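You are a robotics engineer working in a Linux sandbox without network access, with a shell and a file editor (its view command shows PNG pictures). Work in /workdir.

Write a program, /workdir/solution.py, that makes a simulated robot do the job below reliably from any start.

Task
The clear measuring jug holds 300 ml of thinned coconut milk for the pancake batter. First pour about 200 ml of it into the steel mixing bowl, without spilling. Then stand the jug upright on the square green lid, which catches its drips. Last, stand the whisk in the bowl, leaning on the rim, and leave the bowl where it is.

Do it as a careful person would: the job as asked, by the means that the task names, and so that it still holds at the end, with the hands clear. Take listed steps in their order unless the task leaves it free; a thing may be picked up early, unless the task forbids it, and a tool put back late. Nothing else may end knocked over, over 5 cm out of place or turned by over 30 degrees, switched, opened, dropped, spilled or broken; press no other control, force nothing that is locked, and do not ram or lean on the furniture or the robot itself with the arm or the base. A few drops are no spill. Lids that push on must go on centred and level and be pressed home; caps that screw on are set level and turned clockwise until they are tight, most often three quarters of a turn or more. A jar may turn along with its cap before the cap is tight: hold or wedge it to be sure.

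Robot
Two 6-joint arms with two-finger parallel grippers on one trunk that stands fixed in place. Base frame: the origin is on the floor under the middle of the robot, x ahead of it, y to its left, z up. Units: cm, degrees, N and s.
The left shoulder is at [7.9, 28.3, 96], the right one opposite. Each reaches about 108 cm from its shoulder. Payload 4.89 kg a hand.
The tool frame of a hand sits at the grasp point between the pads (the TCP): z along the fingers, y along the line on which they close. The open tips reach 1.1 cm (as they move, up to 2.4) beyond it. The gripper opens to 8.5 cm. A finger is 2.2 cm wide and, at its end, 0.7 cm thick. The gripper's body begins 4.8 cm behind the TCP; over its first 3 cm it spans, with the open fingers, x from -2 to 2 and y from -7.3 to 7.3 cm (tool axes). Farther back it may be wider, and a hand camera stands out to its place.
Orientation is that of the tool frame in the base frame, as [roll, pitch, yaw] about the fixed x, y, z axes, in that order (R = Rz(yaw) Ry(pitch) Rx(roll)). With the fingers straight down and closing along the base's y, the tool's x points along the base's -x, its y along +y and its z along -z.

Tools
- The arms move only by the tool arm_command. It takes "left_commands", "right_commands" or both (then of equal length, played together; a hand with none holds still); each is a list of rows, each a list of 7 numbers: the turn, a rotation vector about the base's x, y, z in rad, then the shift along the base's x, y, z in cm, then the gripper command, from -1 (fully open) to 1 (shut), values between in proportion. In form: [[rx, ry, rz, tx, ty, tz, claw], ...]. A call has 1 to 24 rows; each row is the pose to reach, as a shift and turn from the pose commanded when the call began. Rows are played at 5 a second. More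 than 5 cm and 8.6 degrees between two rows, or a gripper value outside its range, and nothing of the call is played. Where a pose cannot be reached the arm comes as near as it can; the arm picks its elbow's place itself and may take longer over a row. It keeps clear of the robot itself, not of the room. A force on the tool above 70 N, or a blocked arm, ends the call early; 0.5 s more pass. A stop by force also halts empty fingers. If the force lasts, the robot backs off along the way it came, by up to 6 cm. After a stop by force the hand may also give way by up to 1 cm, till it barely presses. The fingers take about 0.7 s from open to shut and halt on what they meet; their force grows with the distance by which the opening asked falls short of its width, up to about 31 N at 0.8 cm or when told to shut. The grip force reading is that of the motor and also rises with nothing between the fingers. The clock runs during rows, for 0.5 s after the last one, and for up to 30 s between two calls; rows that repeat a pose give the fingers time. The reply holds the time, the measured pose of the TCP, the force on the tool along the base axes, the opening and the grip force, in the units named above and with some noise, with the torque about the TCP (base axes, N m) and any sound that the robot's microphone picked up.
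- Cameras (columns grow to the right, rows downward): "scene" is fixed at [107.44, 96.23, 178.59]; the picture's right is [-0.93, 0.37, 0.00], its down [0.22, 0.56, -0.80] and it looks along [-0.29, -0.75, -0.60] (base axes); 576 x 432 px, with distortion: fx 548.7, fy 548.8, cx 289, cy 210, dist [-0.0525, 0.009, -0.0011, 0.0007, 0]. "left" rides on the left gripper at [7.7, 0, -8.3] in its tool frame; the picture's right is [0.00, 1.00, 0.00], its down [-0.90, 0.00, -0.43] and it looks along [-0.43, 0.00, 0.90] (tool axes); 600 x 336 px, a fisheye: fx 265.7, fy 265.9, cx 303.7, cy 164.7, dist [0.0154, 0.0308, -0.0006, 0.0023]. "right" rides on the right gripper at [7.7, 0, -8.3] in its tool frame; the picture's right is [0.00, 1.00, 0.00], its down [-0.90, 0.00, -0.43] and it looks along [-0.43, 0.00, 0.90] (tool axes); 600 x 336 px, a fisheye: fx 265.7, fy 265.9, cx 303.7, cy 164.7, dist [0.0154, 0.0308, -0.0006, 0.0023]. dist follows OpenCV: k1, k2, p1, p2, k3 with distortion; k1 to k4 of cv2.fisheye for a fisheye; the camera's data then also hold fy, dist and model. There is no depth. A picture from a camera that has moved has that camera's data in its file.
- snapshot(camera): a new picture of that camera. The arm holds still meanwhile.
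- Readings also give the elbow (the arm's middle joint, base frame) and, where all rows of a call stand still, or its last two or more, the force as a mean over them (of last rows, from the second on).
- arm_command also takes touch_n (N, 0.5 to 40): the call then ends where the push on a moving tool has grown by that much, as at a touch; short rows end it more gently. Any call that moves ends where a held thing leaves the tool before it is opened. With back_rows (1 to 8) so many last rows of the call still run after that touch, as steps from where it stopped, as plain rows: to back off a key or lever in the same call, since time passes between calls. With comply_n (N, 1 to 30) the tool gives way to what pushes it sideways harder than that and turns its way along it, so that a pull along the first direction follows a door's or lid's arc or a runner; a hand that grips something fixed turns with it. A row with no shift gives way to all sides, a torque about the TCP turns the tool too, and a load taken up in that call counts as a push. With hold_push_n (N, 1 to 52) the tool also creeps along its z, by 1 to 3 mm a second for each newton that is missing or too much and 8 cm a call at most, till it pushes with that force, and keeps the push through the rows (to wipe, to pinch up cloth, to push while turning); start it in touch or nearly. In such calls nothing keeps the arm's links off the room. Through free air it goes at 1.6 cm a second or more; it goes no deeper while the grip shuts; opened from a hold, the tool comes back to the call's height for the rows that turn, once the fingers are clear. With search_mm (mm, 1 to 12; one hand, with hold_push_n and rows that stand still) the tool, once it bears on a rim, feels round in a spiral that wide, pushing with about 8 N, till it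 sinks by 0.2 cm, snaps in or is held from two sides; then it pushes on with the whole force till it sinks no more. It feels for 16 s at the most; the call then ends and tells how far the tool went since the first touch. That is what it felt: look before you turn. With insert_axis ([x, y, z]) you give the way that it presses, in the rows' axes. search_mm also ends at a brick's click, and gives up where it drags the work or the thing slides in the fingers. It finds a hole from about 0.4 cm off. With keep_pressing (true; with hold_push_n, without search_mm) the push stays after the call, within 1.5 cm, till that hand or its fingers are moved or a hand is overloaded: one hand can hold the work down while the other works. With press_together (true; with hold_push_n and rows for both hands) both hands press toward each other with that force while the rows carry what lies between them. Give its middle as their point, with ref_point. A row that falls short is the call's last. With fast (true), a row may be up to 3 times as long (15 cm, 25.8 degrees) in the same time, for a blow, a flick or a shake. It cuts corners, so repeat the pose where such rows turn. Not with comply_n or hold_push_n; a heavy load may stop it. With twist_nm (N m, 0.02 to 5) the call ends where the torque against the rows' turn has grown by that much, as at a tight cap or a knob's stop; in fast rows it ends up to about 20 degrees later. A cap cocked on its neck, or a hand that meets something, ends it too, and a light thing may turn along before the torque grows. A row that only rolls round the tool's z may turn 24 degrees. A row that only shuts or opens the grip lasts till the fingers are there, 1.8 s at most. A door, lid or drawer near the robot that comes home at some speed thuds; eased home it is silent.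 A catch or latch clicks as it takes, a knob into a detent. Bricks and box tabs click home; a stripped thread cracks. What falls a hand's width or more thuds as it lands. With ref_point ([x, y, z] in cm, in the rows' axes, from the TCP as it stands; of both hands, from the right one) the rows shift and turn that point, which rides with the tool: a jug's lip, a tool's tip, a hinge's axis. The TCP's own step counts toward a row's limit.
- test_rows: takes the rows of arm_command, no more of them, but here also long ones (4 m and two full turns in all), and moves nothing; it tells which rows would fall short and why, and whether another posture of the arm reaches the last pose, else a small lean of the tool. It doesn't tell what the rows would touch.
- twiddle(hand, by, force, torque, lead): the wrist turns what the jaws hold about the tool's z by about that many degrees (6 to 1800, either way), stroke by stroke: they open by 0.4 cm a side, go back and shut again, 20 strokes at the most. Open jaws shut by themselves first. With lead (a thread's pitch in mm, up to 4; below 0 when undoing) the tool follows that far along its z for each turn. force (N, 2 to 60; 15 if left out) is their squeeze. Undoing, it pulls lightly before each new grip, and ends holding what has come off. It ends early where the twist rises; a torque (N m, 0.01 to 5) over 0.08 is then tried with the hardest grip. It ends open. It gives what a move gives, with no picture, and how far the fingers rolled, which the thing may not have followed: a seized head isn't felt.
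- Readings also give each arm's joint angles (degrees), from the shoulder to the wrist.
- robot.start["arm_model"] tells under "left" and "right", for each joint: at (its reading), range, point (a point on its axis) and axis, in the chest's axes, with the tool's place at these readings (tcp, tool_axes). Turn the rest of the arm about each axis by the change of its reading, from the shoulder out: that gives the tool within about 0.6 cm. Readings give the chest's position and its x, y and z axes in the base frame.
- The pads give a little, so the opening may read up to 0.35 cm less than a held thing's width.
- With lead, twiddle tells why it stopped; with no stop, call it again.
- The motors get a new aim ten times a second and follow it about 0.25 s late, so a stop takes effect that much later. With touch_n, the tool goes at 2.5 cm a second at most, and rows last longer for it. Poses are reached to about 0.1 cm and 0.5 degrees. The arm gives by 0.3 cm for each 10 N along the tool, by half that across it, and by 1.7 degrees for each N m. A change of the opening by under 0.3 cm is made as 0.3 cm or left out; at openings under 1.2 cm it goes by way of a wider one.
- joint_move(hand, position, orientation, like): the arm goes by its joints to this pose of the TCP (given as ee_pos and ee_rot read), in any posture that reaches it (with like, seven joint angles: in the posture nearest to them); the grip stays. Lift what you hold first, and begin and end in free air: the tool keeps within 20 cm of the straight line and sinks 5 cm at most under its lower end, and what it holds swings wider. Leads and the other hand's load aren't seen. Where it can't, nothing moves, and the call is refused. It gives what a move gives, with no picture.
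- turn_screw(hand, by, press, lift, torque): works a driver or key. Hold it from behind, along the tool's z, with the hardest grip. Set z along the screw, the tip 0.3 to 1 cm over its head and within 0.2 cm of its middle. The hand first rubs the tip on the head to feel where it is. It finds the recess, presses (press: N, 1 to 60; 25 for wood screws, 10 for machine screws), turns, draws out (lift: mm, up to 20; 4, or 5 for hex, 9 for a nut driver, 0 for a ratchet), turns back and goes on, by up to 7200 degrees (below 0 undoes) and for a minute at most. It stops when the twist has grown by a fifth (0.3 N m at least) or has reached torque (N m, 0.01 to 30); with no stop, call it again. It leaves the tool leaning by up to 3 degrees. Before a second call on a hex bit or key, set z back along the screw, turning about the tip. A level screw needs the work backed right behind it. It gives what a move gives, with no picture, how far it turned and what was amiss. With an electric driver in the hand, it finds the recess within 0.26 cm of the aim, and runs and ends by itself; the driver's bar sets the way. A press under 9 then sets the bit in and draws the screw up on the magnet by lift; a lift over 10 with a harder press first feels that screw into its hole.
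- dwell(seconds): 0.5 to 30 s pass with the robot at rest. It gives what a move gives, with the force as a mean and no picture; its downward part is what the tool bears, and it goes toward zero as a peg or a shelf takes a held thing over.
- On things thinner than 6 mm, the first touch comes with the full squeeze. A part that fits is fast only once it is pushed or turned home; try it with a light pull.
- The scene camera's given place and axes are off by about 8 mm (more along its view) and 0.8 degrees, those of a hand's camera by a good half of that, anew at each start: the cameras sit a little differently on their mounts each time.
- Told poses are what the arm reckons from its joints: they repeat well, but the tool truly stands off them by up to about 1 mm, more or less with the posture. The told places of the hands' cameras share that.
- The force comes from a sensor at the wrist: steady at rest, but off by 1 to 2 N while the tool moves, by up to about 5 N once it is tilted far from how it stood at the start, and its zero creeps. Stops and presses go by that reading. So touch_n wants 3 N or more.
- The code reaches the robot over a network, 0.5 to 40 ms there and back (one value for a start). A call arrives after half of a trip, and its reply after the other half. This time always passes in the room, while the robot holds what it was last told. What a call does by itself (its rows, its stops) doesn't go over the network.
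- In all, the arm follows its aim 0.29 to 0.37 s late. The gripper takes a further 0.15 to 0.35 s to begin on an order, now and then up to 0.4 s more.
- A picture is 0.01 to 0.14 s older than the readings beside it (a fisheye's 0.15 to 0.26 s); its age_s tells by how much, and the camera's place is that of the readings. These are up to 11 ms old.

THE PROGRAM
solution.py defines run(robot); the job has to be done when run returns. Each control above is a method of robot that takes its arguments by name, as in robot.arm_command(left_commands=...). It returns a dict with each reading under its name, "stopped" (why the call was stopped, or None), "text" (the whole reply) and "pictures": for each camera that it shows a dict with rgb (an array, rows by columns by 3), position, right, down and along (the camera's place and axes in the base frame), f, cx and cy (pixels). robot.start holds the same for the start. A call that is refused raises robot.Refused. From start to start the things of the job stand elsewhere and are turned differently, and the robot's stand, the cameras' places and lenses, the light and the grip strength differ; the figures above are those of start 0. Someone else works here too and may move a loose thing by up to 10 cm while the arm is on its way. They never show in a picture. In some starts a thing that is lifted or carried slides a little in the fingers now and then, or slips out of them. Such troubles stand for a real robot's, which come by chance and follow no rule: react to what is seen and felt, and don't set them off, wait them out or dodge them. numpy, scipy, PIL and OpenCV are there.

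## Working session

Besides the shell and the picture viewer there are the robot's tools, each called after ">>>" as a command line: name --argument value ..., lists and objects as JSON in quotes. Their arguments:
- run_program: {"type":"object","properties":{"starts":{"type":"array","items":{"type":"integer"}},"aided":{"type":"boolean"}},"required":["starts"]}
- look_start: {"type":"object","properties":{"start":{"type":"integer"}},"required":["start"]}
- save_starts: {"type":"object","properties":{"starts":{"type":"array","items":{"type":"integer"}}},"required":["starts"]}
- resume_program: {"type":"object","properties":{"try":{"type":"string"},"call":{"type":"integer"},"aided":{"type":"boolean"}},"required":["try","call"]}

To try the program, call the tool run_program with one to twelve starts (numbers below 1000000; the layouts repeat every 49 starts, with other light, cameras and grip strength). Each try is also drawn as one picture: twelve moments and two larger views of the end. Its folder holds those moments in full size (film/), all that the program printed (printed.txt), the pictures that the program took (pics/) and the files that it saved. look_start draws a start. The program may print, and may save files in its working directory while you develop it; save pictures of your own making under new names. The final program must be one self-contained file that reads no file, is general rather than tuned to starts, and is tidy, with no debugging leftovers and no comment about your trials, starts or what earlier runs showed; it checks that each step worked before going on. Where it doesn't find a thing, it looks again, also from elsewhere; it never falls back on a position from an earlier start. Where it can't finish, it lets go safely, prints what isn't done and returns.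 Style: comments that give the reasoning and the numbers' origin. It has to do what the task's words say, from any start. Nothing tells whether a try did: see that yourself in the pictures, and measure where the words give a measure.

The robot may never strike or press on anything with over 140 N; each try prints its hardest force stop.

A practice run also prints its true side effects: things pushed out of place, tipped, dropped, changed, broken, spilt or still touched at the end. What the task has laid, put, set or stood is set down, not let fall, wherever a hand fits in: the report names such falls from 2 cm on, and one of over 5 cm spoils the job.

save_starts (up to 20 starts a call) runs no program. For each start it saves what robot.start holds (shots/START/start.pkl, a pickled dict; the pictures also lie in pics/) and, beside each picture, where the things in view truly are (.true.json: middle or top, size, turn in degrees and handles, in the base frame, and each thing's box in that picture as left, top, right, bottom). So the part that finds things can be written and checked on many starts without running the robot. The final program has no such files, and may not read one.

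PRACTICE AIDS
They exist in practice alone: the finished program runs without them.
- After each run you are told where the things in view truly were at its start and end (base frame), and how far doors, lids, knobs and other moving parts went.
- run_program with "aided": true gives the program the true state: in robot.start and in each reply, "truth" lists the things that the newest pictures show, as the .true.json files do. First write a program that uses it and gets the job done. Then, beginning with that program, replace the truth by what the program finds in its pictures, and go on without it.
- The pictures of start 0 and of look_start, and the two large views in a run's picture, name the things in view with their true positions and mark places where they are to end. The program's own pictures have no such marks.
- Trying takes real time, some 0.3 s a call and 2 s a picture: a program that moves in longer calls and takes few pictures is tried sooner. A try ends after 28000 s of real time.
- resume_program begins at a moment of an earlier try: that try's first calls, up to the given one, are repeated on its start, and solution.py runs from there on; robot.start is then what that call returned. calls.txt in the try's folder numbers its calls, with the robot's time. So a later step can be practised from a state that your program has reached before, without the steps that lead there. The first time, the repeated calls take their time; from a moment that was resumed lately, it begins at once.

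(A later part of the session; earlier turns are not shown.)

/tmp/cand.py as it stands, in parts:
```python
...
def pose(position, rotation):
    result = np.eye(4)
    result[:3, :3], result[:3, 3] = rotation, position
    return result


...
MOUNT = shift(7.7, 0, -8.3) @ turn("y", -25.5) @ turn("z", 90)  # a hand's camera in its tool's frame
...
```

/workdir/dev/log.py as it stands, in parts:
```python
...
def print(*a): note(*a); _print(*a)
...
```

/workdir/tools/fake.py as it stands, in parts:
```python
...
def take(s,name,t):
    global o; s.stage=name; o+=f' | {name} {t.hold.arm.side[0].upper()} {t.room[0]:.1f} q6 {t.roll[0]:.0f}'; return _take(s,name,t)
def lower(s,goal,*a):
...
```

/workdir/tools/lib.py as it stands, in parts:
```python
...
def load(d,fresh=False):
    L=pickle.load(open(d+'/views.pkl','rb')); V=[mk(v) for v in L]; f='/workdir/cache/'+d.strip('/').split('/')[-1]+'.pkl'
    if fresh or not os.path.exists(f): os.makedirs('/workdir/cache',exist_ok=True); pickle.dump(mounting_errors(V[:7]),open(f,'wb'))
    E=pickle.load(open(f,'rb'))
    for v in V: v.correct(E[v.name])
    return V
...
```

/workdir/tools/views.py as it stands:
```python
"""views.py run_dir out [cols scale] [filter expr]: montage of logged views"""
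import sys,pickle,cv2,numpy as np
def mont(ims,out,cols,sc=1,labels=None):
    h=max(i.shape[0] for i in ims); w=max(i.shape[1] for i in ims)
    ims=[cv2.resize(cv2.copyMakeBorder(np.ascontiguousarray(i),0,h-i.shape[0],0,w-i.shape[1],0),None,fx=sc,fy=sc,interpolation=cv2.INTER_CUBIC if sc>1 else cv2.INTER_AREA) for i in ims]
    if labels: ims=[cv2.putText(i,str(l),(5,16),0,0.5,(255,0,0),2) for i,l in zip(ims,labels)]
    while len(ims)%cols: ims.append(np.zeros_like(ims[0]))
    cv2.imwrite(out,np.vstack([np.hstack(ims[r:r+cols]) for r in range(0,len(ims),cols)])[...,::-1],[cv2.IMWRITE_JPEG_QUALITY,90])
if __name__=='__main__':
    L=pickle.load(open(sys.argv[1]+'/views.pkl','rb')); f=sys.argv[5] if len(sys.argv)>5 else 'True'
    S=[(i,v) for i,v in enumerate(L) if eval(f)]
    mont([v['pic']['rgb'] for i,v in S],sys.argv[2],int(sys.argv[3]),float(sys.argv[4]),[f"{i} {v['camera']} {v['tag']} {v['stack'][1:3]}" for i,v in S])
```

>>> run_program --starts '[504179,129389,855731,97530,828454,830318,452240,369841,961072,932739,668434,400235]'

```text
start 504179: the program ran to its end; ended at 234 s after 148 calls; force stops 0; side effects: none; picture: runs/034_start504179/film.png
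truly, at the start (base frame, cm): measuring jug middle [73.8, -8.2, 86.3], turned 92.0 degrees; steel mixing bowl middle [91.2, 20.8, 85.7], turned -123.0 degrees; green tub lid middle [62.6, -39.4, 80.5], turned 35.0 degrees; whisk middle [51.9, 0.8, 82.7], turned -90.0 degrees; mixing bowl top [91.2, 20.8, 80.4], turned -123.0 degrees
truly, at the end (base frame, cm): measuring jug middle [63.2, -39.2, 87.0], turned 42.0 degrees; steel mixing bowl middle [91.2, 20.8, 85.7], turned -123.0 degrees; green tub lid middle [62.6, -39.4, 80.5], turned 35.0 degrees; whisk middle [95.3, 24.9, 90.1], turned -137.0 degrees; mixing bowl top [91.2, 20.8, 80.4], turned -123.0 degrees
truly, parts that move: kitchen scale tare button slides from 0 (shut) to 2 (open) mm: -0 at the start, -0 to -0 on the way, -0 at the end
Done, with 193 ml poured.

start 129389: the program ran to its end; ended at 360 s after 227 calls; force stops 0; side effects: none; picture: runs/034_start129389/film.png
truly, at the start (base frame, cm): measuring jug middle [88.2, -9.1, 86.3], turned 69.0 degrees; steel mixing bowl middle [89.9, 41.1, 85.7], turned 98.0 degrees; green tub lid middle [64.9, -20.4, 80.5], turned -41.0 degrees; whisk middle [66.5, 20.6, 82.7], turned 102.0 degrees; mixing bowl top [89.9, 41.1, 80.4], turned 98.0 degrees
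truly, at the end (base frame, cm): measuring jug middle [65.1, -19.9, 87.0], turned 58.0 degrees; steel mixing bowl middle [89.9, 41.1, 85.7], turned 98.0 degrees; green tub lid middle [64.9, -20.5, 80.5], turned -41.0 degrees; whisk middle [92.5, 35.7, 90.0], turned 119.0 degrees; mixing bowl top [89.9, 41.1, 80.4], turned 98.0 degrees
truly, parts that move: kitchen scale tare button slides from 0 (shut) to 2 (open) mm: -0 at the start, -0 to -0 on the way, -0 at the end
Trouble: the jug is sliding out of the fingers.
Done, with 202 ml poured.

start 855731: the program ran to its end; ended at 193 s after 125 calls; force stops 0; side effects: none; picture: runs/034_start855731/film.png
truly, at the start (base frame, cm): measuring jug middle [81.4, -13.8, 86.3], turned 159.0 degrees; steel mixing bowl middle [79.2, 27.5, 85.7], turned 177.0 degrees; green tub lid middle [59.7, -33.8, 80.5], turned 135.0 degrees; whisk middle [55.7, 19.2, 82.7], turned -96.0 degrees; mixing bowl top [79.2, 27.5, 80.4], turned 177.0 degrees
truly, at the end (base frame, cm): measuring jug middle [59.2, -33.9, 87.0], turned 165.0 degrees; steel mixing bowl middle [79.2, 27.5, 85.7], turned 177.0 degrees; green tub lid middle [59.8, -33.9, 80.5], turned 135.0 degrees; whisk middle [80.6, 33.0, 90.1], turned -105.0 degrees; mixing bowl top [79.2, 27.5, 80.4], turned 177.0 degrees
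truly, parts that move: kitchen scale tare button slides from 0 (shut) to 2 (open) mm: -0 at the start, -0 to -0 on the way, -0 at the end
Done, with 198 ml poured.

start 97530: the program ran to its end; ended at 263 s after 166 calls; force stops 0; side effects: none; picture: runs/034_start97530/film.png
truly, at the start (base frame, cm): measuring jug middle [85.0, -13.3, 86.3], turned 158.0 degrees; steel mixing bowl middle [88.4, 43.7, 85.7], turned 114.0 degrees; green tub lid middle [60.2, -25.9, 80.5], turned -153.0 degrees; whisk middle [62.6, 18.3, 82.7], turned -73.0 degrees; mixing bowl top [88.4, 43.7, 80.4], turned 114.0 degrees
truly, at the end (base frame, cm): measuring jug middle [59.8, -26.1, 87.0], turned -163.0 degrees; steel mixing bowl middle [88.4, 43.7, 85.7], turned 114.0 degrees; green tub lid middle [60.3, -25.8, 80.5], turned -154.0 degrees; whisk middle [88.6, 49.3, 90.2], turned -89.0 degrees; mixing bowl top [88.4, 43.7, 80.4], turned 114.0 degrees
truly, parts that move: kitchen scale tare button slides from 0 (shut) to 2 (open) mm: -0 at the start, -0 to -0 on the way, -0 at the end; cooker oven dial turns from 0 (shut) to 260 (open) degrees: 0 at the start, 0 to 0 on the way, 0 at the end
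Trouble: the left arm stopped: stopped in row 5 (left hand): the held thing left the tool; the commanded pose is now the measured one.
Done, with 195 ml poured.

start 828454: the program ran to its end; ended at 269 s after 171 calls; force stops 0; side effects: none; picture: runs/034_start828454/film.png
truly, at the start (base frame, cm): measuring jug middle [85.9, -21.2, 86.3], turned -108.0 degrees; steel mixing bowl middle [94.6, 14.3, 85.7], turned -176.0 degrees; green tub lid middle [65.5, -26.7, 80.5], turned 46.0 degrees; whisk middle [67.0, 8.7, 82.7], turned 76.0 degrees
truly, at the end (base frame, cm): measuring jug middle [65.0, -27.2, 87.0], turned -135.0 degrees; steel mixing bowl middle [94.6, 14.3, 85.7], turned -176.0 degrees; green tub lid middle [65.5, -26.7, 80.5], turned 46.0 degrees; whisk middle [99.6, 11.2, 90.1], turned 148.0 degrees; mixing bowl top [94.6, 14.3, 80.4], turned -176.0 degrees
truly, parts that move: kitchen scale tare button slides from 0 (shut) to 2 (open) mm: -0 at the start, -0 to -0 on the way, -0 at the end
Done, with 203 ml poured.

start 830318: the program ran to its end; ended at 267 s after 169 calls; force stops 0; side effects: none; picture: runs/034_start830318/film.png
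truly, at the start (base frame, cm): measuring jug middle [83.7, -16.5, 86.3], turned -13.0 degrees; steel mixing bowl middle [85.2, 8.9, 85.7], turned 4.0 degrees; green tub lid middle [64.6, -27.4, 80.5], turned 135.0 degrees; whisk middle [60.5, 10.7, 82.7], turned 64.0 degrees; mixing bowl top [85.2, 8.9, 80.4], turned 4.0 degrees
truly, at the end (base frame, cm): measuring jug middle [64.7, -28.2, 87.0], turned -88.0 degrees; steel mixing bowl middle [85.2, 8.9, 85.7], turned 4.0 degrees; green tub lid middle [64.6, -27.4, 80.5], turned 135.0 degrees; whisk middle [85.1, 3.0, 90.0], turned 89.0 degrees; mixing bowl top [85.2, 8.9, 80.4], turned 4.0 degrees
truly, parts that move: kitchen timer dial turns from 0 (shut) to 355 (open) degrees: 0 at the start, 0 to 0 on the way, 0 at the end
Done, with 201 ml poured.

start 452240: the program ran to its end; ended at 212 s after 136 calls; force stops 0; side effects: none; picture: runs/034_start452240/film.png
truly, at the start (base frame, cm): measuring jug middle [81.5, -0.1, 86.3], turned -178.0 degrees; steel mixing bowl middle [91.6, 22.8, 85.7], turned -164.0 degrees; green tub lid middle [62.7, -30.2, 80.5], turned -49.0 degrees; whisk middle [65.8, 11.7, 82.7], turned 98.0 degrees; mixing bowl top [91.6, 22.8, 80.4], turned -164.0 degrees
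truly, at the end (base frame, cm): measuring jug middle [62.3, -30.5, 87.0], turned -148.0 degrees; steel mixing bowl middle [91.6, 22.8, 85.7], turned -164.0 degrees; green tub lid middle [62.7, -30.2, 80.5], turned -49.0 degrees; whisk middle [93.2, 17.6, 90.3], turned 103.0 degrees; mixing bowl top [91.6, 22.8, 80.4], turned -164.0 degrees
Done, with 200 ml poured.

start 369841: the program ran to its end; ended at 323 s after 196 calls; force stops 0; side effects: none; picture: runs/034_start369841/film.png
truly, at the start (base frame, cm): measuring jug middle [91.3, -4.9, 86.3], turned -6.0 degrees; steel mixing bowl middle [96.6, 20.3, 85.7], turned -24.0 degrees; green tub lid middle [63.2, -38.1, 80.5], turned -7.0 degrees; whisk middle [74.7, -6.1, 82.7], turned 91.0 degrees; mixing bowl top [96.6, 20.3, 80.4], turned -24.0 degrees
truly, at the end (base frame, cm): measuring jug middle [63.9, -38.1, 87.0], turned -2.0 degrees; steel mixing bowl middle [96.6, 20.3, 85.7], turned -24.0 degrees; green tub lid middle [63.2, -38.1, 80.5], turned -7.0 degrees; whisk middle [101.5, 17.4, 90.2], turned 149.0 degrees; mixing bowl top [96.6, 20.3, 80.4], turned -24.0 degrees
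Done, with 199 ml poured.

start 961072: the program ran to its end; ended at 626 s after 375 calls; force stops 0; side effects: none; picture: runs/034_start961072/film.png
truly, at the start (base frame, cm): measuring jug middle [97.7, 4.5, 86.3], turned -13.0 degrees; steel mixing bowl middle [100.8, 30.4, 85.7], turned 112.0 degrees; green tub lid middle [71.6, -12.1, 80.5], turned -152.0 degrees; whisk middle [72.4, 21.3, 82.7], turned -99.0 degrees; mixing bowl top [100.8, 30.4, 80.4], turned 112.0 degrees
truly, at the end (base frame, cm): measuring jug middle [71.9, -12.8, 87.0], turned -72.0 degrees; steel mixing bowl middle [100.9, 30.3, 85.7], turned 112.0 degrees; green tub lid middle [71.6, -12.1, 80.5], turned -152.0 degrees; whisk middle [95.4, 32.9, 89.5], turned -24.0 degrees; mixing bowl top [100.9, 30.3, 80.4], turned 112.0 degrees
truly, parts that move: kitchen scale tare button slides from 0 (shut) to 2 (open) mm: -0 at the start, -0 to -0 on the way, -0 at the end
Trouble: the left arm stopped: stopped in row 4 (left hand): the held thing left the tool; the commanded pose is now the measured one.
Trouble: the left arm stopped: stopped in row 4 (left hand): the held thing left the tool; the commanded pose is now the measured one.
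Trouble: the left arm stopped: stopped in row 5 (left hand): the held thing left the tool; the commanded pose is now the measured one.
Trouble: the left arm stopped: stopped in row 5 (left hand): the held thing left the tool; the commanded pose is now the measured one.
Done, with 196 ml poured.

start 932739: the program ran to its end; ended at 282 s after 171 calls; force stops 0; side effects: none; picture: runs/034_start932739/film.png
truly, at the start (base frame, cm): measuring jug middle [83.3, 0.2, 86.3], turned 113.0 degrees; steel mixing bowl middle [93.4, 40.2, 85.7], turned 175.0 degrees; green tub lid middle [64.4, -31.9, 80.5], turned -48.0 degrees; whisk middle [56.7, 5.6, 82.7], turned 46.0 degrees
truly, at the end (base frame, cm): measuring jug middle [64.1, -31.5, 87.0], turned 118.0 degrees; steel mixing bowl middle [93.4, 40.2, 85.7], turned 175.0 degrees; green tub lid middle [64.4, -32.0, 80.5], turned -48.0 degrees; whisk middle [94.3, 34.8, 90.3], turned 102.0 degrees
truly, parts that move: kitchen scale tare button slides from 0 (shut) to 2 (open) mm: -0 at the start, -0 to -0 on the way, -0 at the end
Done, with 195 ml poured.

start 668434: the program ran to its end; ended at 211 s after 137 calls; force stops 0; side effects: none; picture: runs/034_start668434/film.png
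truly, at the start (base frame, cm): measuring jug middle [83.0, -4.4, 86.3], turned -176.0 degrees; steel mixing bowl middle [84.1, 31.4, 85.7], turned -49.0 degrees; green tub lid middle [71.2, -24.9, 80.5], turned 29.0 degrees; whisk middle [59.6, -1.1, 82.7], turned -74.0 degrees; mixing bowl top [84.1, 31.4, 80.4], turned -49.0 degrees
truly, at the end (base frame, cm): measuring jug middle [70.5, -25.2, 87.0], turned -164.0 degrees; steel mixing bowl middle [84.1, 31.4, 85.7], turned -50.0 degrees; green tub lid middle [71.2, -24.9, 80.5], turned 29.0 degrees; whisk middle [81.2, 36.4, 90.1], turned -61.0 degrees; mixing bowl top [84.1, 31.4, 80.4], turned -50.0 degrees
truly, parts that move: kitchen scale tare button slides from 0 (shut) to 2 (open) mm: -0 at the start, -0 to -0 on the way, -0 at the end
Done, with 203 ml poured.

start 400235: the program ran to its end; ended at 219 s after 138 calls; force stops 0; side effects: none; picture: runs/034_start400235/film.png
truly, at the start (base frame, cm): measuring jug middle [86.3, -10.1, 86.3], turned -177.0 degrees; steel mixing bowl middle [93.2, 25.1, 85.7], turned 139.0 degrees; green tub lid middle [66.0, -4.9, 80.5], turned -95.0 degrees; whisk middle [61.5, 17.6, 82.7], turned 75.0 degrees; mixing bowl top [93.2, 25.1, 80.4], turned 139.0 degrees
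truly, at the end (base frame, cm): measuring jug middle [66.3, -5.5, 87.0], turned -73.0 degrees; steel mixing bowl middle [93.2, 25.1, 85.7], turned 139.0 degrees; green tub lid middle [66.0, -4.9, 80.5], turned -95.0 degrees; whisk middle [96.0, 20.0, 90.0], turned 118.0 degrees; mixing bowl top [93.2, 25.1, 80.4], turned 139.0 degrees
Done, with 205 ml poured.
```

```bash
cd /workdir; cat > tools/wtakes.py <<'E'
exec(open('/workdir/tools/lib.py').read())
import json
rows=[]
for d in sorted(sum((glob.glob(f'runs/{p}_*') for p in sys.argv[1:]),[])):
    C=[l.split() for l in open(d+'/calls.txt')]; t=[float(c[1]) for c in C]; k=[c[3][0] for c in C]
    F=[f for f in sorted(glob.glob(d+'/pics/*.json')) if not os.path.basename(f).startswith('000')]
    snap=np.cumsum([x=='s' for x in k])-1; s=''.join(k); o=''
    import re
    for m in re.finditer('(?=sss(a{4,5})d(.))',s):
        i=m.start(); j=i+3+len(m.group(1))
        if m.group(2)=='d' or not 3.4<t[j-3]-t[j-4]<4.8 : continue
        f=F[snap[i]]; p=json.load(open(f)); T=pose(p['position'],np.column_stack([p['right'],p['down'],p['along']]))@np.linalg.inv(MOUNT)
        if T[2,3]>93: continue
        lean=np.degrees(np.arcsin(T[2,0])); slip=not 1.3<t[j+1]-t[j]<2.2
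        o+=f" [{os.path.basename(f)[:-5]} call {j-2} lean {lean:.0f} lift {t[j-1]-t[j-2]:.1f} {'SLIP' if slip else 'ok'}]"; rows.append((round(lean),slip))
    print(d[5:],o)
import collections; print(sorted(collections.Counter(rows).items()))
E
python3 tools/wtakes.py 031 032 033 034
```

```text
031_start1003  [134_left call 118 lean -10 lift 1.4 ok]
031_start10935  [130_left call 116 lean -10 lift 1.6 ok]
031_start12060  [154_left call 138 lean 10 lift 1.4 ok]
031_start13191  [127_left call 113 lean 10 lift 1.6 SLIP] [169_left call 150 lean 10 lift 1.4 ok]
031_start2117  [127_left call 113 lean 10 lift 1.4 ok]
031_start3250 
031_start4388 
031_start5421  [167_left call 150 lean -10 lift 1.5 ok]
031_start6574  [209_left call 187 lean -10 lift 1.4 ok]
031_start7609  [200_left call 179 lean 10 lift 1.5 ok]
031_start8746  [131_left call 116 lean -10 lift 1.3 SLIP] [174_left call 154 lean -10 lift 1.5 ok]
031_start9812 
032_start129389  [249_left call 225 lean 10 lift 1.4 ok]
032_start158570  [155_left call 138 lean 10 lift 1.5 ok]
032_start178392  [133_left call 118 lean -10 lift 1.5 ok]
032_start242020  [139_left call 124 lean 10 lift 1.4 ok]
032_start285954  [125_left call 111 lean 10 lift 1.4 ok]
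032_start323373  [161_left call 144 lean -10 lift 1.5 ok]
032_start447694 
032_start574150  [139_left call 124 lean -10 lift 1.5 ok]
032_start688985  [149_left call 134 lean 10 lift 1.5 ok]
032_start72357  [113_left call 101 lean 10 lift 1.6 ok]
032_start785937  [129_left call 115 lean 10 lift 1.5 ok]
032_start786718  [133_left call 118 lean -10 lift 1.5 ok]
033_start155636 
033_start242731 
033_start28721  [123_left call 110 lean 10 lift 1.5 ok]
033_start295212  [168_left call 149 lean -10 lift 1.5 ok]
033_start317597  [127_left call 114 lean 10 lift 1.5 ok]
033_start503517  [175_left call 156 lean -10 lift 1.4 ok]
033_start504179  [198_left call 175 lean -10 lift 1.4 ok] [241_left call 215 lean -10 lift 1.4 ok]
033_start516217  [163_left call 145 lean 10 lift 1.4 ok]
033_start756097 
033_start786824  [159_left call 142 lean -10 lift 1.2 SLIP] [200_left call 179 lean -10 lift 1.4 ok]
033_start915559 
033_start948583  [137_left call 120 lean 9 lift 1.3 SLIP] [179_left call 157 lean 10 lift 1.5 SLIP] [220_left call 194 lean 10 lift 1.4 ok]
034_start129389  [229_left call 205 lean 10 lift 1.4 ok]
034_start369841 
034_start400235  [130_left call 116 lean -10 lift 1.6 ok]
034_start452240  [129_left call 114 lean -10 lift 1.5 ok]
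034_start504179  [142_left call 125 lean -10 lift 1.4 ok]
034_start668434  [127_left call 113 lean 10 lift 1.5 ok]
034_start828454  [167_left call 149 lean -10 lift 1.5 ok]
034_start830318  [166_left call 147 lean 10 lift 1.4 ok]
034_start855731  [116_left call 102 lean 10 lift 1.4 ok]
034_start932739  [142_left call 124 lean -10 lift 1.5 ok]
034_start961072  [299_left call 272 lean 52 lift 1.4 ok] [340_left call 311 lean 52 lift 1.4 ok] [381_left call 351 lean 52 lift 1.4 ok]
034_start97530  [161_left call 143 lean 10 lift 1.5 ok]
[((-10, False), 19), ((-10, True), 2), ((9, True), 1), ((10, False), 20), ((10, True), 2), ((52, False), 3)]
```

```bash
cd /workdir; awk '{printf "%s:%s:%s ", $1,$2,substr($4,1,1)}' runs/034_start961072/calls.txt; echo; ls runs/034_start961072/pics | grep png | tr '\n' ' '; echo;  awk '{printf "%s:%s:%s ", $1,$2,substr($4,1,1)}' runs/034_start97530/calls.txt
```

```text
1:2.7:a 2:4.6:a 3:5.6:d 4:5.6:s 5:8.2:a 6:9.2:d 7:9.2:s 8:12.3:a 9:14.2:a 10:15.2:d 11:15.2:s 12:18.6:a 13:20.3:a 14:23.2:a 15:24.2:d 16:24.2:s 17:26.9:a 18:27.9:d 19:27.9:s 20:31.0:a 21:32.8:a 22:33.8:d 23:33.8:s 24:33.8:s 25:55.6:a 26:58.6:a 27:59.6:d 28:59.6:s 29:59.7:s 30:59.7:s 31:62.7:a 32:66.7:a 33:68.6:a 34:70.0:a 35:71.0:d 36:72.0:d 37:72.0:s 38:74.5:a 39:76.4:a 40:78.1:a 41:79.1:d 42:80.1:d 43:80.1:s 44:82.2:a 45:84.4:a 46:86.0:a 47:87.7:a 48:88.7:d 49:88.7:s 50:88.7:s 51:88.7:s 52:94.2:a 53:97.3:a 54:100.7:a 55:101.7:d 56:101.7:s 57:101.8:s 58:101.8:s 59:104.6:a 60:108.7:a 61:110.5:a 62:112.2:a 63:113.2:d 64:114.2:d 65:114.2:s 66:116.7:a 67:119.1:a 68:120.1:d 69:120.1:s 70:120.1:s 71:120.2:s 72:121.8:a 73:122.8:d 74:123.8:d 75:123.8:s 76:125.9:a 77:127.5:a 78:128.6:d 79:129.6:d 80:129.6:s 81:131.9:d 82:131.9:s 83:131.9:s 84:131.9:s 85:133.6:a 86:138.3:a 87:142.8:d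 88:144.6:a 89:145.6:d 90:146.7:d 91:146.7:s 92:148.8:d 93:148.8:s 94:148.9:s 95:148.9:s 96:151.0:a 97:154.4:a 98:158.9:d 99:161.0:a 100:162.0:d 101:163.0:d 102:163.0:s 103:165.4:d 104:165.4:s 105:165.4:s 106:165.4:s 107:167.7:a 108:170.6:a 109:175.1:d 110:177.1:a 111:178.1:d 112:179.1:d 113:179.1:s 114:182.1:a 115:183.1:a 116:186.5:a 117:187.5:d 118:187.6:s 119:187.6:s 120:187.6:s 121:189.7:a 122:191.3:a 123:192.3:d 124:193.3:d 125:193.3:s 126:195.4:a 127:197.6:a 128:199.5:a 129:201.1:a 130:202.1:d 131:202.1:s 132:202.2:s 133:202.2:s 134:204.6:a 135:207.9:a 136:210.9:a 137:213.9:a 138:215.8:a 139:216.8:d 140:216.8:s 141:216.8:s 142:216.8:s 143:221.9:a 144:224.4:a 145:226.0:a 146:229.0:a 147:230.0:d 148:230.0:s 149:232.7:a 150:233.7:d 151:233.7:s 152:236.8:a 153:238.6:a 154:239.6:d 155:239.6:s 156:243.1:a 157:244.8:a 158:247.8:a 159:248.8:d 160:248.8:s 161:251.4:a 162:252.4:d 163:252.4:s 164:255.5:a 165:257.4:a 166:258.4:d 167:258.4:s 168:258.4:s 169:268.3:a 170:271.7:a 171:276.0:a 172:277.8:a 173:279.5:a 174:280.5:d 175:284.3:a 176:286.8:a 177:288.8:a 178:291.8:a 179:292.8:d 180:292.8:s 181:295.5:a 182:296.5:d 183:296.5:s 184:299.7:a 185:301.6:a 186:302.6:d 187:302.6:s 188:306.0:a 189:307.7:a 190:310.5:a 191:311.5:d 192:311.5:s 193:314.2:a 194:315.2:d 195:315.2:s 196:318.3:a 197:320.1:a 198:321.1:d 199:321.1:s 200:321.1:s 201:330.6:a 202:334.1:a 203:335.1:d 204:335.1:s 205:335.1:s 206:335.1:s 207:340.0:a 208:342.5:a 209:344.3:a 210:347.2:a 211:348.2:d 212:348.2:s 213:350.9:a 214:351.9:d 215:351.9:s 216:354.9:a 217:356.8:a 218:357.8:d 219:357.8:s 220:361.3:a 221:362.9:a 222:365.8:a 223:366.8:d 224:366.8:s 225:369.4:a 226:370.4:d 227:370.4:s 228:373.5:a 229:375.3:a 230:376.3:d 231:376.3:s 232:376.3:s 233:385.6:a 234:389.0:a 235:393.3:a 236:395.1:a 237:396.6:a 238:397.6:d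 239:401.6:a 240:404.1:a 241:406.1:a 242:409.1:a 243:410.1:d 244:410.1:s 245:412.8:a 246:413.8:d 247:413.8:s 248:416.9:a 249:418.7:a 250:419.7:d 251:419.7:s 252:423.2:a 253:424.8:a 254:427.7:a 255:428.7:d 256:428.7:s 257:431.4:a 258:432.4:d 259:432.4:s 260:435.4:a 261:437.3:a 262:438.3:d 263:438.3:s 264:438.3:s 265:447.2:a 266:450.7:a 267:451.7:d 268:451.7:s 269:451.7:s 270:451.7:s 271:453.8:a 272:458.0:a 273:459.9:a 274:461.3:a 275:462.3:d 276:463.8:a 277:464.8:d 278:468.3:a 279:470.8:a 280:472.8:a 281:475.6:a 282:476.6:d 283:476.6:s 284:479.3:a 285:480.3:d 286:480.3:s 287:483.4:a 288:485.3:a 289:486.3:d 290:486.3:s 291:489.7:a 292:491.4:a 293:494.4:a 294:495.4:d 295:495.4:s 296:498.1:a 297:499.1:d 298:499.1:s 299:502.1:a 300:504.0:a 301:505.0:d 302:505.0:s 303:505.0:s 304:514.7:a 305:518.0:a 306:519.0:d 307:519.0:s 308:519.0:s 309:519.0:s 310:521.2:a 311:525.4:a 312:527.3:a 313:528.7:a 314:529.7:d 315:531.4:a 316:533.1:a 317:534.1:d 318:537.2:a 319:539.8:a 320:542.0:a 321:544.9:a 322:545.9:d 323:545.9:s 324:548.6:a 325:549.6:d 326:549.6:s 327:552.7:a 328:554.6:a 329:555.6:d 330:555.6:s 331:559.1:a 332:560.8:a 333:563.8:a 334:564.8:d 335:564.8:s 336:567.5:a 337:568.5:d 338:568.5:s 339:571.6:a 340:573.4:a 341:574.4:d 342:574.4:s 343:574.4:s 344:583.4:a 345:587.1:a 346:588.1:d 347:588.1:s 348:588.1:s 349:588.1:s 350:590.2:a 351:594.4:a 352:596.3:a 353:597.7:a 354:598.7:d 355:600.4:a 356:603.2:a 357:604.2:d 358:604.2:s 359:604.2:s 360:604.2:s 361:605.9:a 362:607.6:a 363:608.6:d 364:609.8:a 365:611.5:a 366:613.1:a 367:614.9:a 368:616.0:d 369:616.0:s 370:616.0:s 371:616.0:s 372:620.0:a 373:623.0:a 374:624.5:a 375:626.3:a 
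000_left.png 000_right.png 000_scene.png 005_right.png 008_right.png 013_right.png 020_left.png 023_left.png 028_left.png 029_scene.png 034_left.png 035_right.png 036_scene.png 045_left.png 052_left.png 059_left.png 060_right.png 061_scene.png 068_left.png 069_right.png 070_scene.png 078_left.png 083_left.png 084_right.png 085_scene.png 089_left.png 095_left.png 097_left.png 098_right.png 099_scene.png 107_left.png 109_left.png 110_right.png 111_scene.png 119_left.png 121_left.png 122_right.png 123_scene.png 131_left.png 137_left.png 138_right.png 139_scene.png 144_left.png 151_left.png 152_right.png 153_scene.png 161_left.png 162_right.png 163_scene.png 170_right.png 173_right.png 177_right.png 183_left.png 186_left.png 191_left.png 192_scene.png 206_right.png 209_right.png 213_right.png 219_left.png 222_left.png 226_left.png 227_scene.png 231_left.png 232_right.png 233_scene.png 239_right.png 242_right.png 247_right.png 252_left.png 255_left.png 260_left.png 261_scene.png 274_right.png 277_right.png 282_right.png 287_left.png 290_left.png 294_left.png 295_scene.png 299_left.png 300_right.png 301_scene.png 315_right.png 318_right.png 322_right.png 327_left.png 330_left.png 335_left.png 336_scene.png 340_left.png 341_right.png 342_scene.png 356_right.png 360_right.png 364_right.png 369_left.png 372_left.png 376_left.png 377_scene.png 381_left.png 382_right.png 383_scene.png 392_left.png 393_right.png 394_scene.png 403_left.png 404_right.png 405_scene.png 
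1:2.7:a 2:4.9:a 3:5.9:d 4:6.0:s 5:8.6:a 6:9.6:d 7:9.6:s 8:12.7:a 9:14.5:a 10:15.5:d 11:15.6:s 12:19.0:a 13:20.6:a 14:23.6:a 15:24.6:d 16:24.6:s 17:27.3:a 18:28.3:d 19:28.3:s 20:31.4:a 21:33.2:a 22:34.2:d 23:34.2:s 24:34.3:s 25:56.4:a 26:59.0:a 27:60.0:d 28:60.0:s 29:60.0:s 30:60.1:s 31:63.3:a 32:67.3:a 33:69.2:a 34:70.6:a 35:71.6:d 36:72.6:d 37:72.6:s 38:75.3:a 39:76.3:d 40:79.9:a 41:82.3:a 42:84.4:a 43:87.2:a 44:88.2:d 45:88.2:s 46:90.9:a 47:91.9:d 48:91.9:s 49:95.0:a 50:96.8:a 51:97.8:d 52:97.8:s 53:101.3:a 54:102.9:a 55:105.9:a 56:106.9:d 57:107.0:s 58:109.6:a 59:110.6:d 60:110.6:s 61:113.7:a 62:115.5:a 63:116.5:d 64:116.5:s 65:116.6:s 66:129.5:a 67:131.5:a 68:132.5:d 69:132.5:s 70:132.6:s 71:132.6:s 72:135.5:a 73:139.5:a 74:141.4:a 75:142.8:a 76:143.8:d 77:144.8:d 78:144.8:s 79:147.3:a 80:150.9:a 81:151.9:d 82:151.9:s 83:151.9:s 84:151.9:s 85:153.6:a 86:154.6:d 87:155.6:d 88:155.6:s 89:157.9:a 90:159.5:a 91:160.6:d 92:161.6:d 93:161.6:s 94:163.9:d 95:163.9:s 96:163.9:s 97:164.0:s 98:165.7:a 99:170.3:a 100:174.8:d 101:176.6:a 102:177.7:d 103:178.7:d 104:178.7:s 105:181.1:d 106:181.1:s 107:181.2:s 108:181.2:s 109:183.3:a 110:186.5:a 111:191.0:d 112:193.1:a 113:194.1:d 114:195.1:d 115:195.1:s 116:198.2:a 117:199.2:a 118:203.6:a 119:204.6:d 120:204.6:s 121:204.7:s 122:204.7:s 123:206.7:a 124:208.4:a 125:209.4:d 126:210.4:d 127:210.4:s 128:212.5:a 129:214.5:a 130:216.1:a 131:217.7:a 132:218.8:d 133:218.8:s 134:218.8:s 135:218.8:s 136:221.2:a 137:225.2:a 138:226.3:d 139:226.3:s 140:226.3:s 141:226.3:s 142:228.5:a 143:232.5:a 144:234.3:a 145:235.8:a 146:236.8:d 147:238.4:a 148:241.8:a 149:242.8:d 150:242.8:s 151:242.9:s 152:242.9:s 153:244.5:a 154:246.1:a 155:247.2:d 156:248.4:a 157:250.0:a 158:251.8:a 159:253.6:a 160:254.7:d 161:254.7:s 162:254.7:s 163:254.7:s 164:258.7:a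 165:261.4:a 166:263.2:a 
```

View /workdir/runs/034_start961072/film.png

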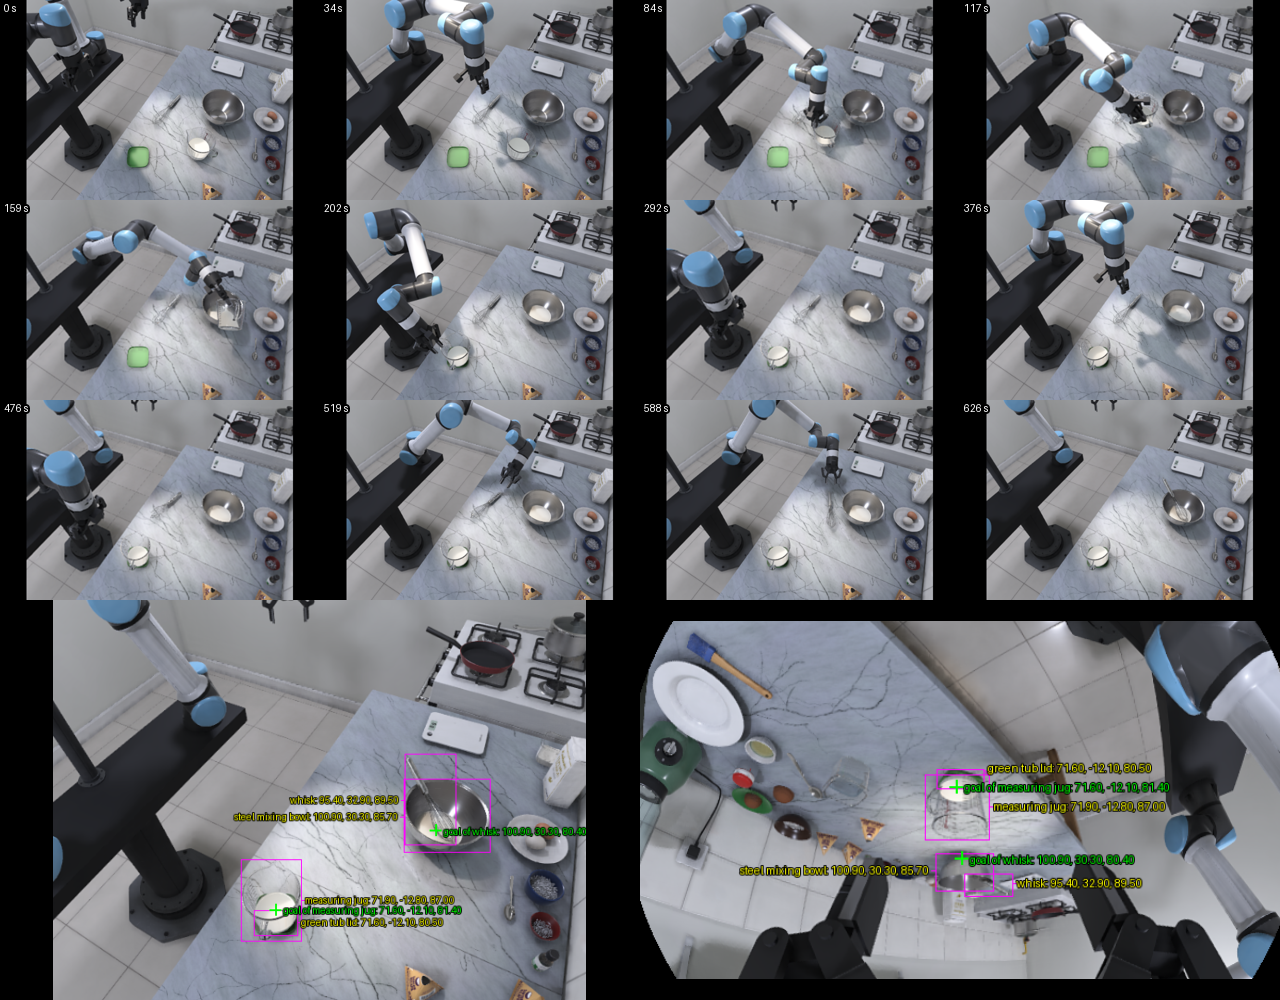

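```bash
cd /workdir; python3 - <<'E'
import cv2,numpy as np,glob,os
d='runs/034_start97530/pics/'
F=[os.path.basename(f)[:-4] for f in sorted(glob.glob(d+'*.png'))]; print(F[:30])
names=[F[10],F[13],F[9],F[20],F[21],F[24]]
T=[]
for n in names:
    im=cv2.imread(d+n+'.png'); im=cv2.resize(im,(600,int(im.shape[0]*600/im.shape[1])))
    c=np.zeros((450,600,3),np.uint8); c[:im.shape[0]]=im[:450]; cv2.putText(c,n,(5,20),0,.7,(0,0,255),2); T.append(c)
cv2.imwrite('v/q6.png',np.vstack([np.hstack(T[i:i+3]) for i in (0,3)]))
E
sed -i "s/o+=f' | {name} {t.hold.arm.side\[0\].upper()} /o+=f' | {name} lean{np.degrees(np.arcsin(t.hold.grip[2,0])):.0f} {t.hold.arm.side[0].upper()} /" tools/fake.py; timeout 560 python3 tools/fake.py > /tmp/fake.txt 2>&1; grep -o '^ *[0-9]* \|whisk lean.* q6 [-0-9]* -' /tmp/fake.txt | paste - - | cut -c1-40 | column -c 200
```

```text
['000_left', '000_right', '000_scene', '005_right', '008_right', '013_right', '020_left', '023_left', '028_left', '029_scene', '034_left', '035_right', '036_scene', '045_left', '055_right', '058_right', '063_right', '070_left', '073_left', '078_left', '079_scene', '084_left', '085_right', '086_scene', '094_left', '099_left', '100_right', '101_scene', '105_left', '111_left']bash: column: command not found
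```

View /workdir/v/q6.png

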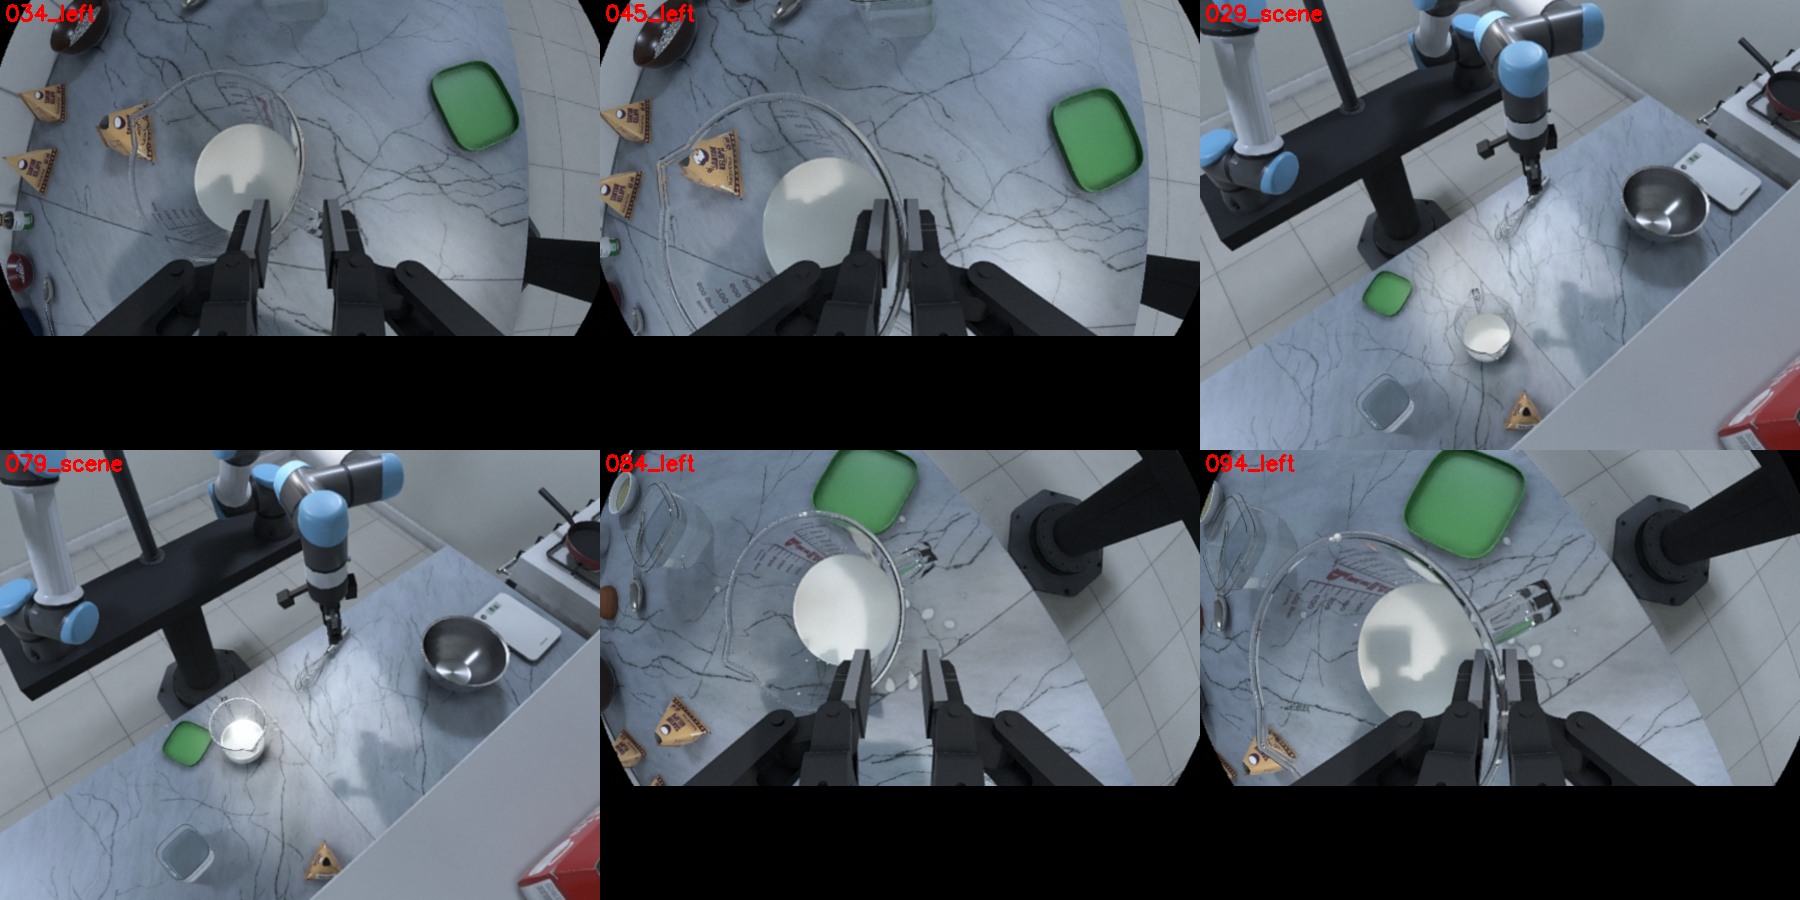

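```bash
cd /workdir; grep -o '^ *[0-9]* \|whisk lean[-0-9]* [LR] [-0-9.]*' /tmp/fake.txt | paste - - | tr '\t' ' ' | paste - - - - ; echo; grep -o '^ *[0-9]* \|jug lean[-0-9]*' /tmp/fake.txt | tr '\n' ' ' | sed 's/jug lean/L/g'; echo; for f in runs/02[1-8]*/log.txt; do echo -n "${f:5:12} "; grep -h "held jug\|tipped jug" $f | sed -E 's/.* (held|tipped) jug.*slid ([-0-9.]+) w([0-9.]+).*/\1 \2 \3/' | awk '{printf "%s%s/%s ", substr($1,1,1),$2,$3}'; echo; done
```

```text
 0  whisk lean-10 L 4.3	 1  whisk lean-40 L 3.6	 2  whisk lean10 L 4.5	 3  whisk lean-10 L 5.1
 4  whisk lean10 L 4.5	 5  whisk lean10 L 3.7	 6  whisk lean10 L 6.0	 7  whisk lean10 L 2.7
 8  whisk lean40 L 6.0	 9  whisk lean10 L 4.5	10  whisk lean10 L 6.6	11  whisk lean-10 L 1.0
12  whisk lean10 L 5.0	13  whisk lean10 L 2.4	14  whisk lean10 L 4.5	15  whisk lean10 L 4.5
16  whisk lean-10 L 4.5	17  whisk lean-10 L 7.7	18  whisk lean-10 L 6.1	19  whisk lean-10 L 6.1
20  whisk lean10 L 4.5	21  whisk lean40 L 3.7	22  whisk lean-10 L 3.3	23  whisk lean-10 L 4.7
24  whisk lean-10 L 6.5	25  whisk lean10 L 5.1	26  whisk lean10 L 8.6	27  whisk lean-40 L 2.2
28  whisk lean10 L 6.6	29  whisk lean10 L 4.3	30  whisk lean10 L 3.0	31  whisk lean-10 L 8.1
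32  whisk lean-10 L 5.3	33  whisk lean10 L 3.7	34  whisk lean10 L 5.1	35  whisk lean52 L 4.8
36  whisk lean-10 L 6.3	37  whisk lean-10 L 6.7	38  whisk lean-10 L 0.7	39  whisk lean10 L 2.6
40  whisk lean10 L 2.9	41  whisk lean10 L 4.5	42  whisk lean-10 L 6.5	43  whisk lean-40 L 0.2
44  whisk lean10 L 8.6	45  whisk lean10 L 2.2	46  whisk lean10 L 6.8	47  whisk lean10 L 2.8
48  whisk lean10 L 4.5			

 0  L20 L24  1  L36  2  L20 L24  3  L24  4  L24  5  L36  6  L20 L24  7  L36  8  L36  9  L36 10  L24 11  L20 L36 12  L20 L36 13  L20 L24 14  L20 L24 15  L20 L24 16  L24 17  L12 18  L36 19  L12 20  L36 21  L36 22  L20 L36 23  L36 24  L24 25  L24 26  L36 27  L20 L36 28  L24 29  L36 30  L20 L24 31  L34 L24 32  L36 33  L36 34  L24 35  L20 L36 36  L20 L36 37  L24 38  L20 L36 39  L24 40  L24 41  L24 42  L20 L36 43  L48 L36 44  L24 45  L24 46  L20 L36 47  L36 48  L24 
023_start90/ h-0.1/0.76 t-0.6/0.64 t-0.3/0.64 t-0.2/0.6 t-0.4/0.6 t-0.5/0.6 
024_start55/ h-0.2/0.53 h0.1/0.53 h0.2/0.61 t0.0/0.61 t0.2/0.61 t0.1/0.61 t0.1/0.61 
024_start57/ h-0.1/0.81 t1.2/0.52 t1.3/0.52 t1.2/0.52 t1.1/0.52 h1.1/0.52 h0.4/0.52 h-0.1/0.52 
024_start59/ h0.2/0.63 t0.3/0.63 t0.2/0.63 t0.3/0.63 t0.3/0.63 
024_start64/ h2.3/0.55 h2.4/0.55 h-0.2/0.55 h0.7/0.55 h-0.1/0.59 t0.0/0.53 t0.2/0.48 t-0.0/0.44 t0.2/0.44 t0.1/0.44 h0.3/0.4 h-0.1/0.55 h0.0/0.53 
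024_start68/ h-0.2/0.47 t-0.6/0.47 t-0.4/0.47 t0.4/0.36 t0.2/0.36 h0.2/0.32 h-0.2/0.55 h-0.1/0.55 
024_start71/ h-0.2/0.53 h-0.2/0.53 h-0.0/0.56 t0.1/0.56 t-0.1/0.56 t-0.1/0.56 t-0.0/0.56 t-0.1/0.56 h-0.1/0.56 h-0.3/0.56 h-0.0/0.56 
024_start73/ h0.1/0.56 t0.2/0.48 t0.0/0.48 t-0.3/0.48 t-0.2/0.48 t-0.3/0.48 t-0.4/0.48 t-0.3/0.48 t-0.2/0.48 t0.1/0.45 h0.1/0.39 h0.4/0.56 t0.0/0.56 t-0.0/0.56 
024_start97/ h0.6/0.47 t1.5/0.4 t1.8/0.4 t1.7/0.4 t1.8/0.4 
026_start52/ h0.2/0.8 h0.1/0.6 t0.1/0.48 t0.4/0.48 t0.3/0.48 t0.2/0.48 h0.3/0.41 
026_start56/ h0.0/0.79 t-0.0/0.67 t0.0/0.67 t-0.0/0.65 t0.1/0.6 t-0.1/0.6 h0.5/0.53 
026_start58/ h0.4/0.75 t0.1/0.73 t0.2/0.73 t0.2/0.73 t0.1/0.68 t0.2/0.68 h-0.2/0.68 
026_start63/ h-0.0/0.59 h-0.2/0.59 h0.9/0.59 t0.1/0.59 t0.0/0.59 t-0.1/0.59 t-0.1/0.59 h0.2/0.59 
026_start69/ h0.3/0.72 t0.3/0.68 t0.1/0.68 t0.2/0.68 t0.3/0.68 h0.3/0.68 
026_start74/ h0.3/0.6 t0.1/0.6 t0.2/0.6 t-0.0/0.6 t0.2/0.6 h0.1/0.6 
026_start78/ h-0.0/0.73 t-0.0/0.73 t0.2/0.73 t0.1/0.73 t-0.0/0.73 h-0.3/0.64 
026_start82/ h-0.2/0.53 t0.7/0.53 t0.1/0.53 t-0.1/0.53 t-0.1/0.53 h0.0/0.49 
027_start51/ h0.0/0.75 t0.3/0.75 t0.0/0.75 t-0.2/0.75 t-0.0/0.75 h0.2/0.75 
027_start53/ h1.0/0.65 t0.1/0.65 t0.3/0.65 t0.1/0.65 t0.2/0.65 h0.0/0.65 
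027_start58/ h0.3/0.75 t0.3/0.73 t0.2/0.73 t0.1/0.73 t0.1/0.73 h-0.3/0.68 
027_start60/ h-0.3/0.56 h-0.3/0.56 h0.2/0.71 t0.1/0.71 t0.0/0.71 t0.1/0.71 t0.0/0.69 h0.2/0.69 
027_start65/ h0.4/0.6 t0.4/0.6 t0.3/0.6 t0.5/0.6 t0.3/0.6 h1.0/0.6 
027_start70/ h0.1/0.77 t0.0/0.77 t0.2/0.77 t0.1/0.77 t0.1/0.77 h0.1/0.77 
027_start74/ h0.3/0.6 t0.2/0.57 t0.3/0.57 t0.4/0.6 t0.3/0.6 h0.1/0.57 
027_start85/ h-0.1/0.48 h-0.0/0.48 h0.6/0.71 t0.3/0.69 t-0.0/0.71 t-0.2/0.71 t-0.1/0.71 h0.5/0.69 h-0.0/0.56 h-0.1/0.56 
028_start49/ h-0.2/0.51 h-0.1/0.51 h0.4/0.65 t0.2/0.65 t0.5/0.65 t0.5/0.65 t0.5/0.65 h-0.0/0.65 
028_start54/ h-0.1/0.76 t0.1/0.76 t-0.3/0.76 t-0.4/0.71 t-0.3/0.71 t-0.5/0.71 h0.0/0.71 
028_start67/ h-0.2/0.77 t-0.2/0.77 t-0.1/0.7 t-0.3/0.7 t-0.1/0.7 h-0.4/0.7 
028_start72/ h0.3/0.71 t-0.4/0.65 t0.0/0.65 t-0.1/0.54 t0.1/0.48 t-0.2/0.48 t-0.2/0.48 t-0.3/0.48 t-0.3/0.48 h-0.3/0.44 h0.6/0.51 h0.1/0.51 
028_start75/ h0.2/0.71 t0.2/0.71 t0.1/0.71 t0.0/0.71 t-0.2/0.71 h0.2/0.71 
028_start77/ h-0.2/0.56 t-0.2/0.56 t0.4/0.56 t0.0/0.56 t-0.0/0.56 t-0.2/0.56 h-0.0/0.56 
028_start79/ h0.8/0.57 h0.9/0.57 h0.7/0.61 t0.4/0.61 t0.4/0.61 t0.3/0.61 h0.2/0.61 
028_start81/ h1.2/0.55 t1.5/0.48 t1.6/0.48 t1.6/0.48 t1.4/0.48 h2.0/0.48 
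028_start83/ h0.4/0.57 t-0.3/0.57 t-0.3/0.57 t-0.5/0.57 t-0.6/0.57 h0.4/0.57 
028_start86/ h0.1/0.55 t0.3/0.55 t0.2/0.55 t-0.1/0.59 t0.2/0.59 t-0.1/0.59 h0.2/0.55 
```

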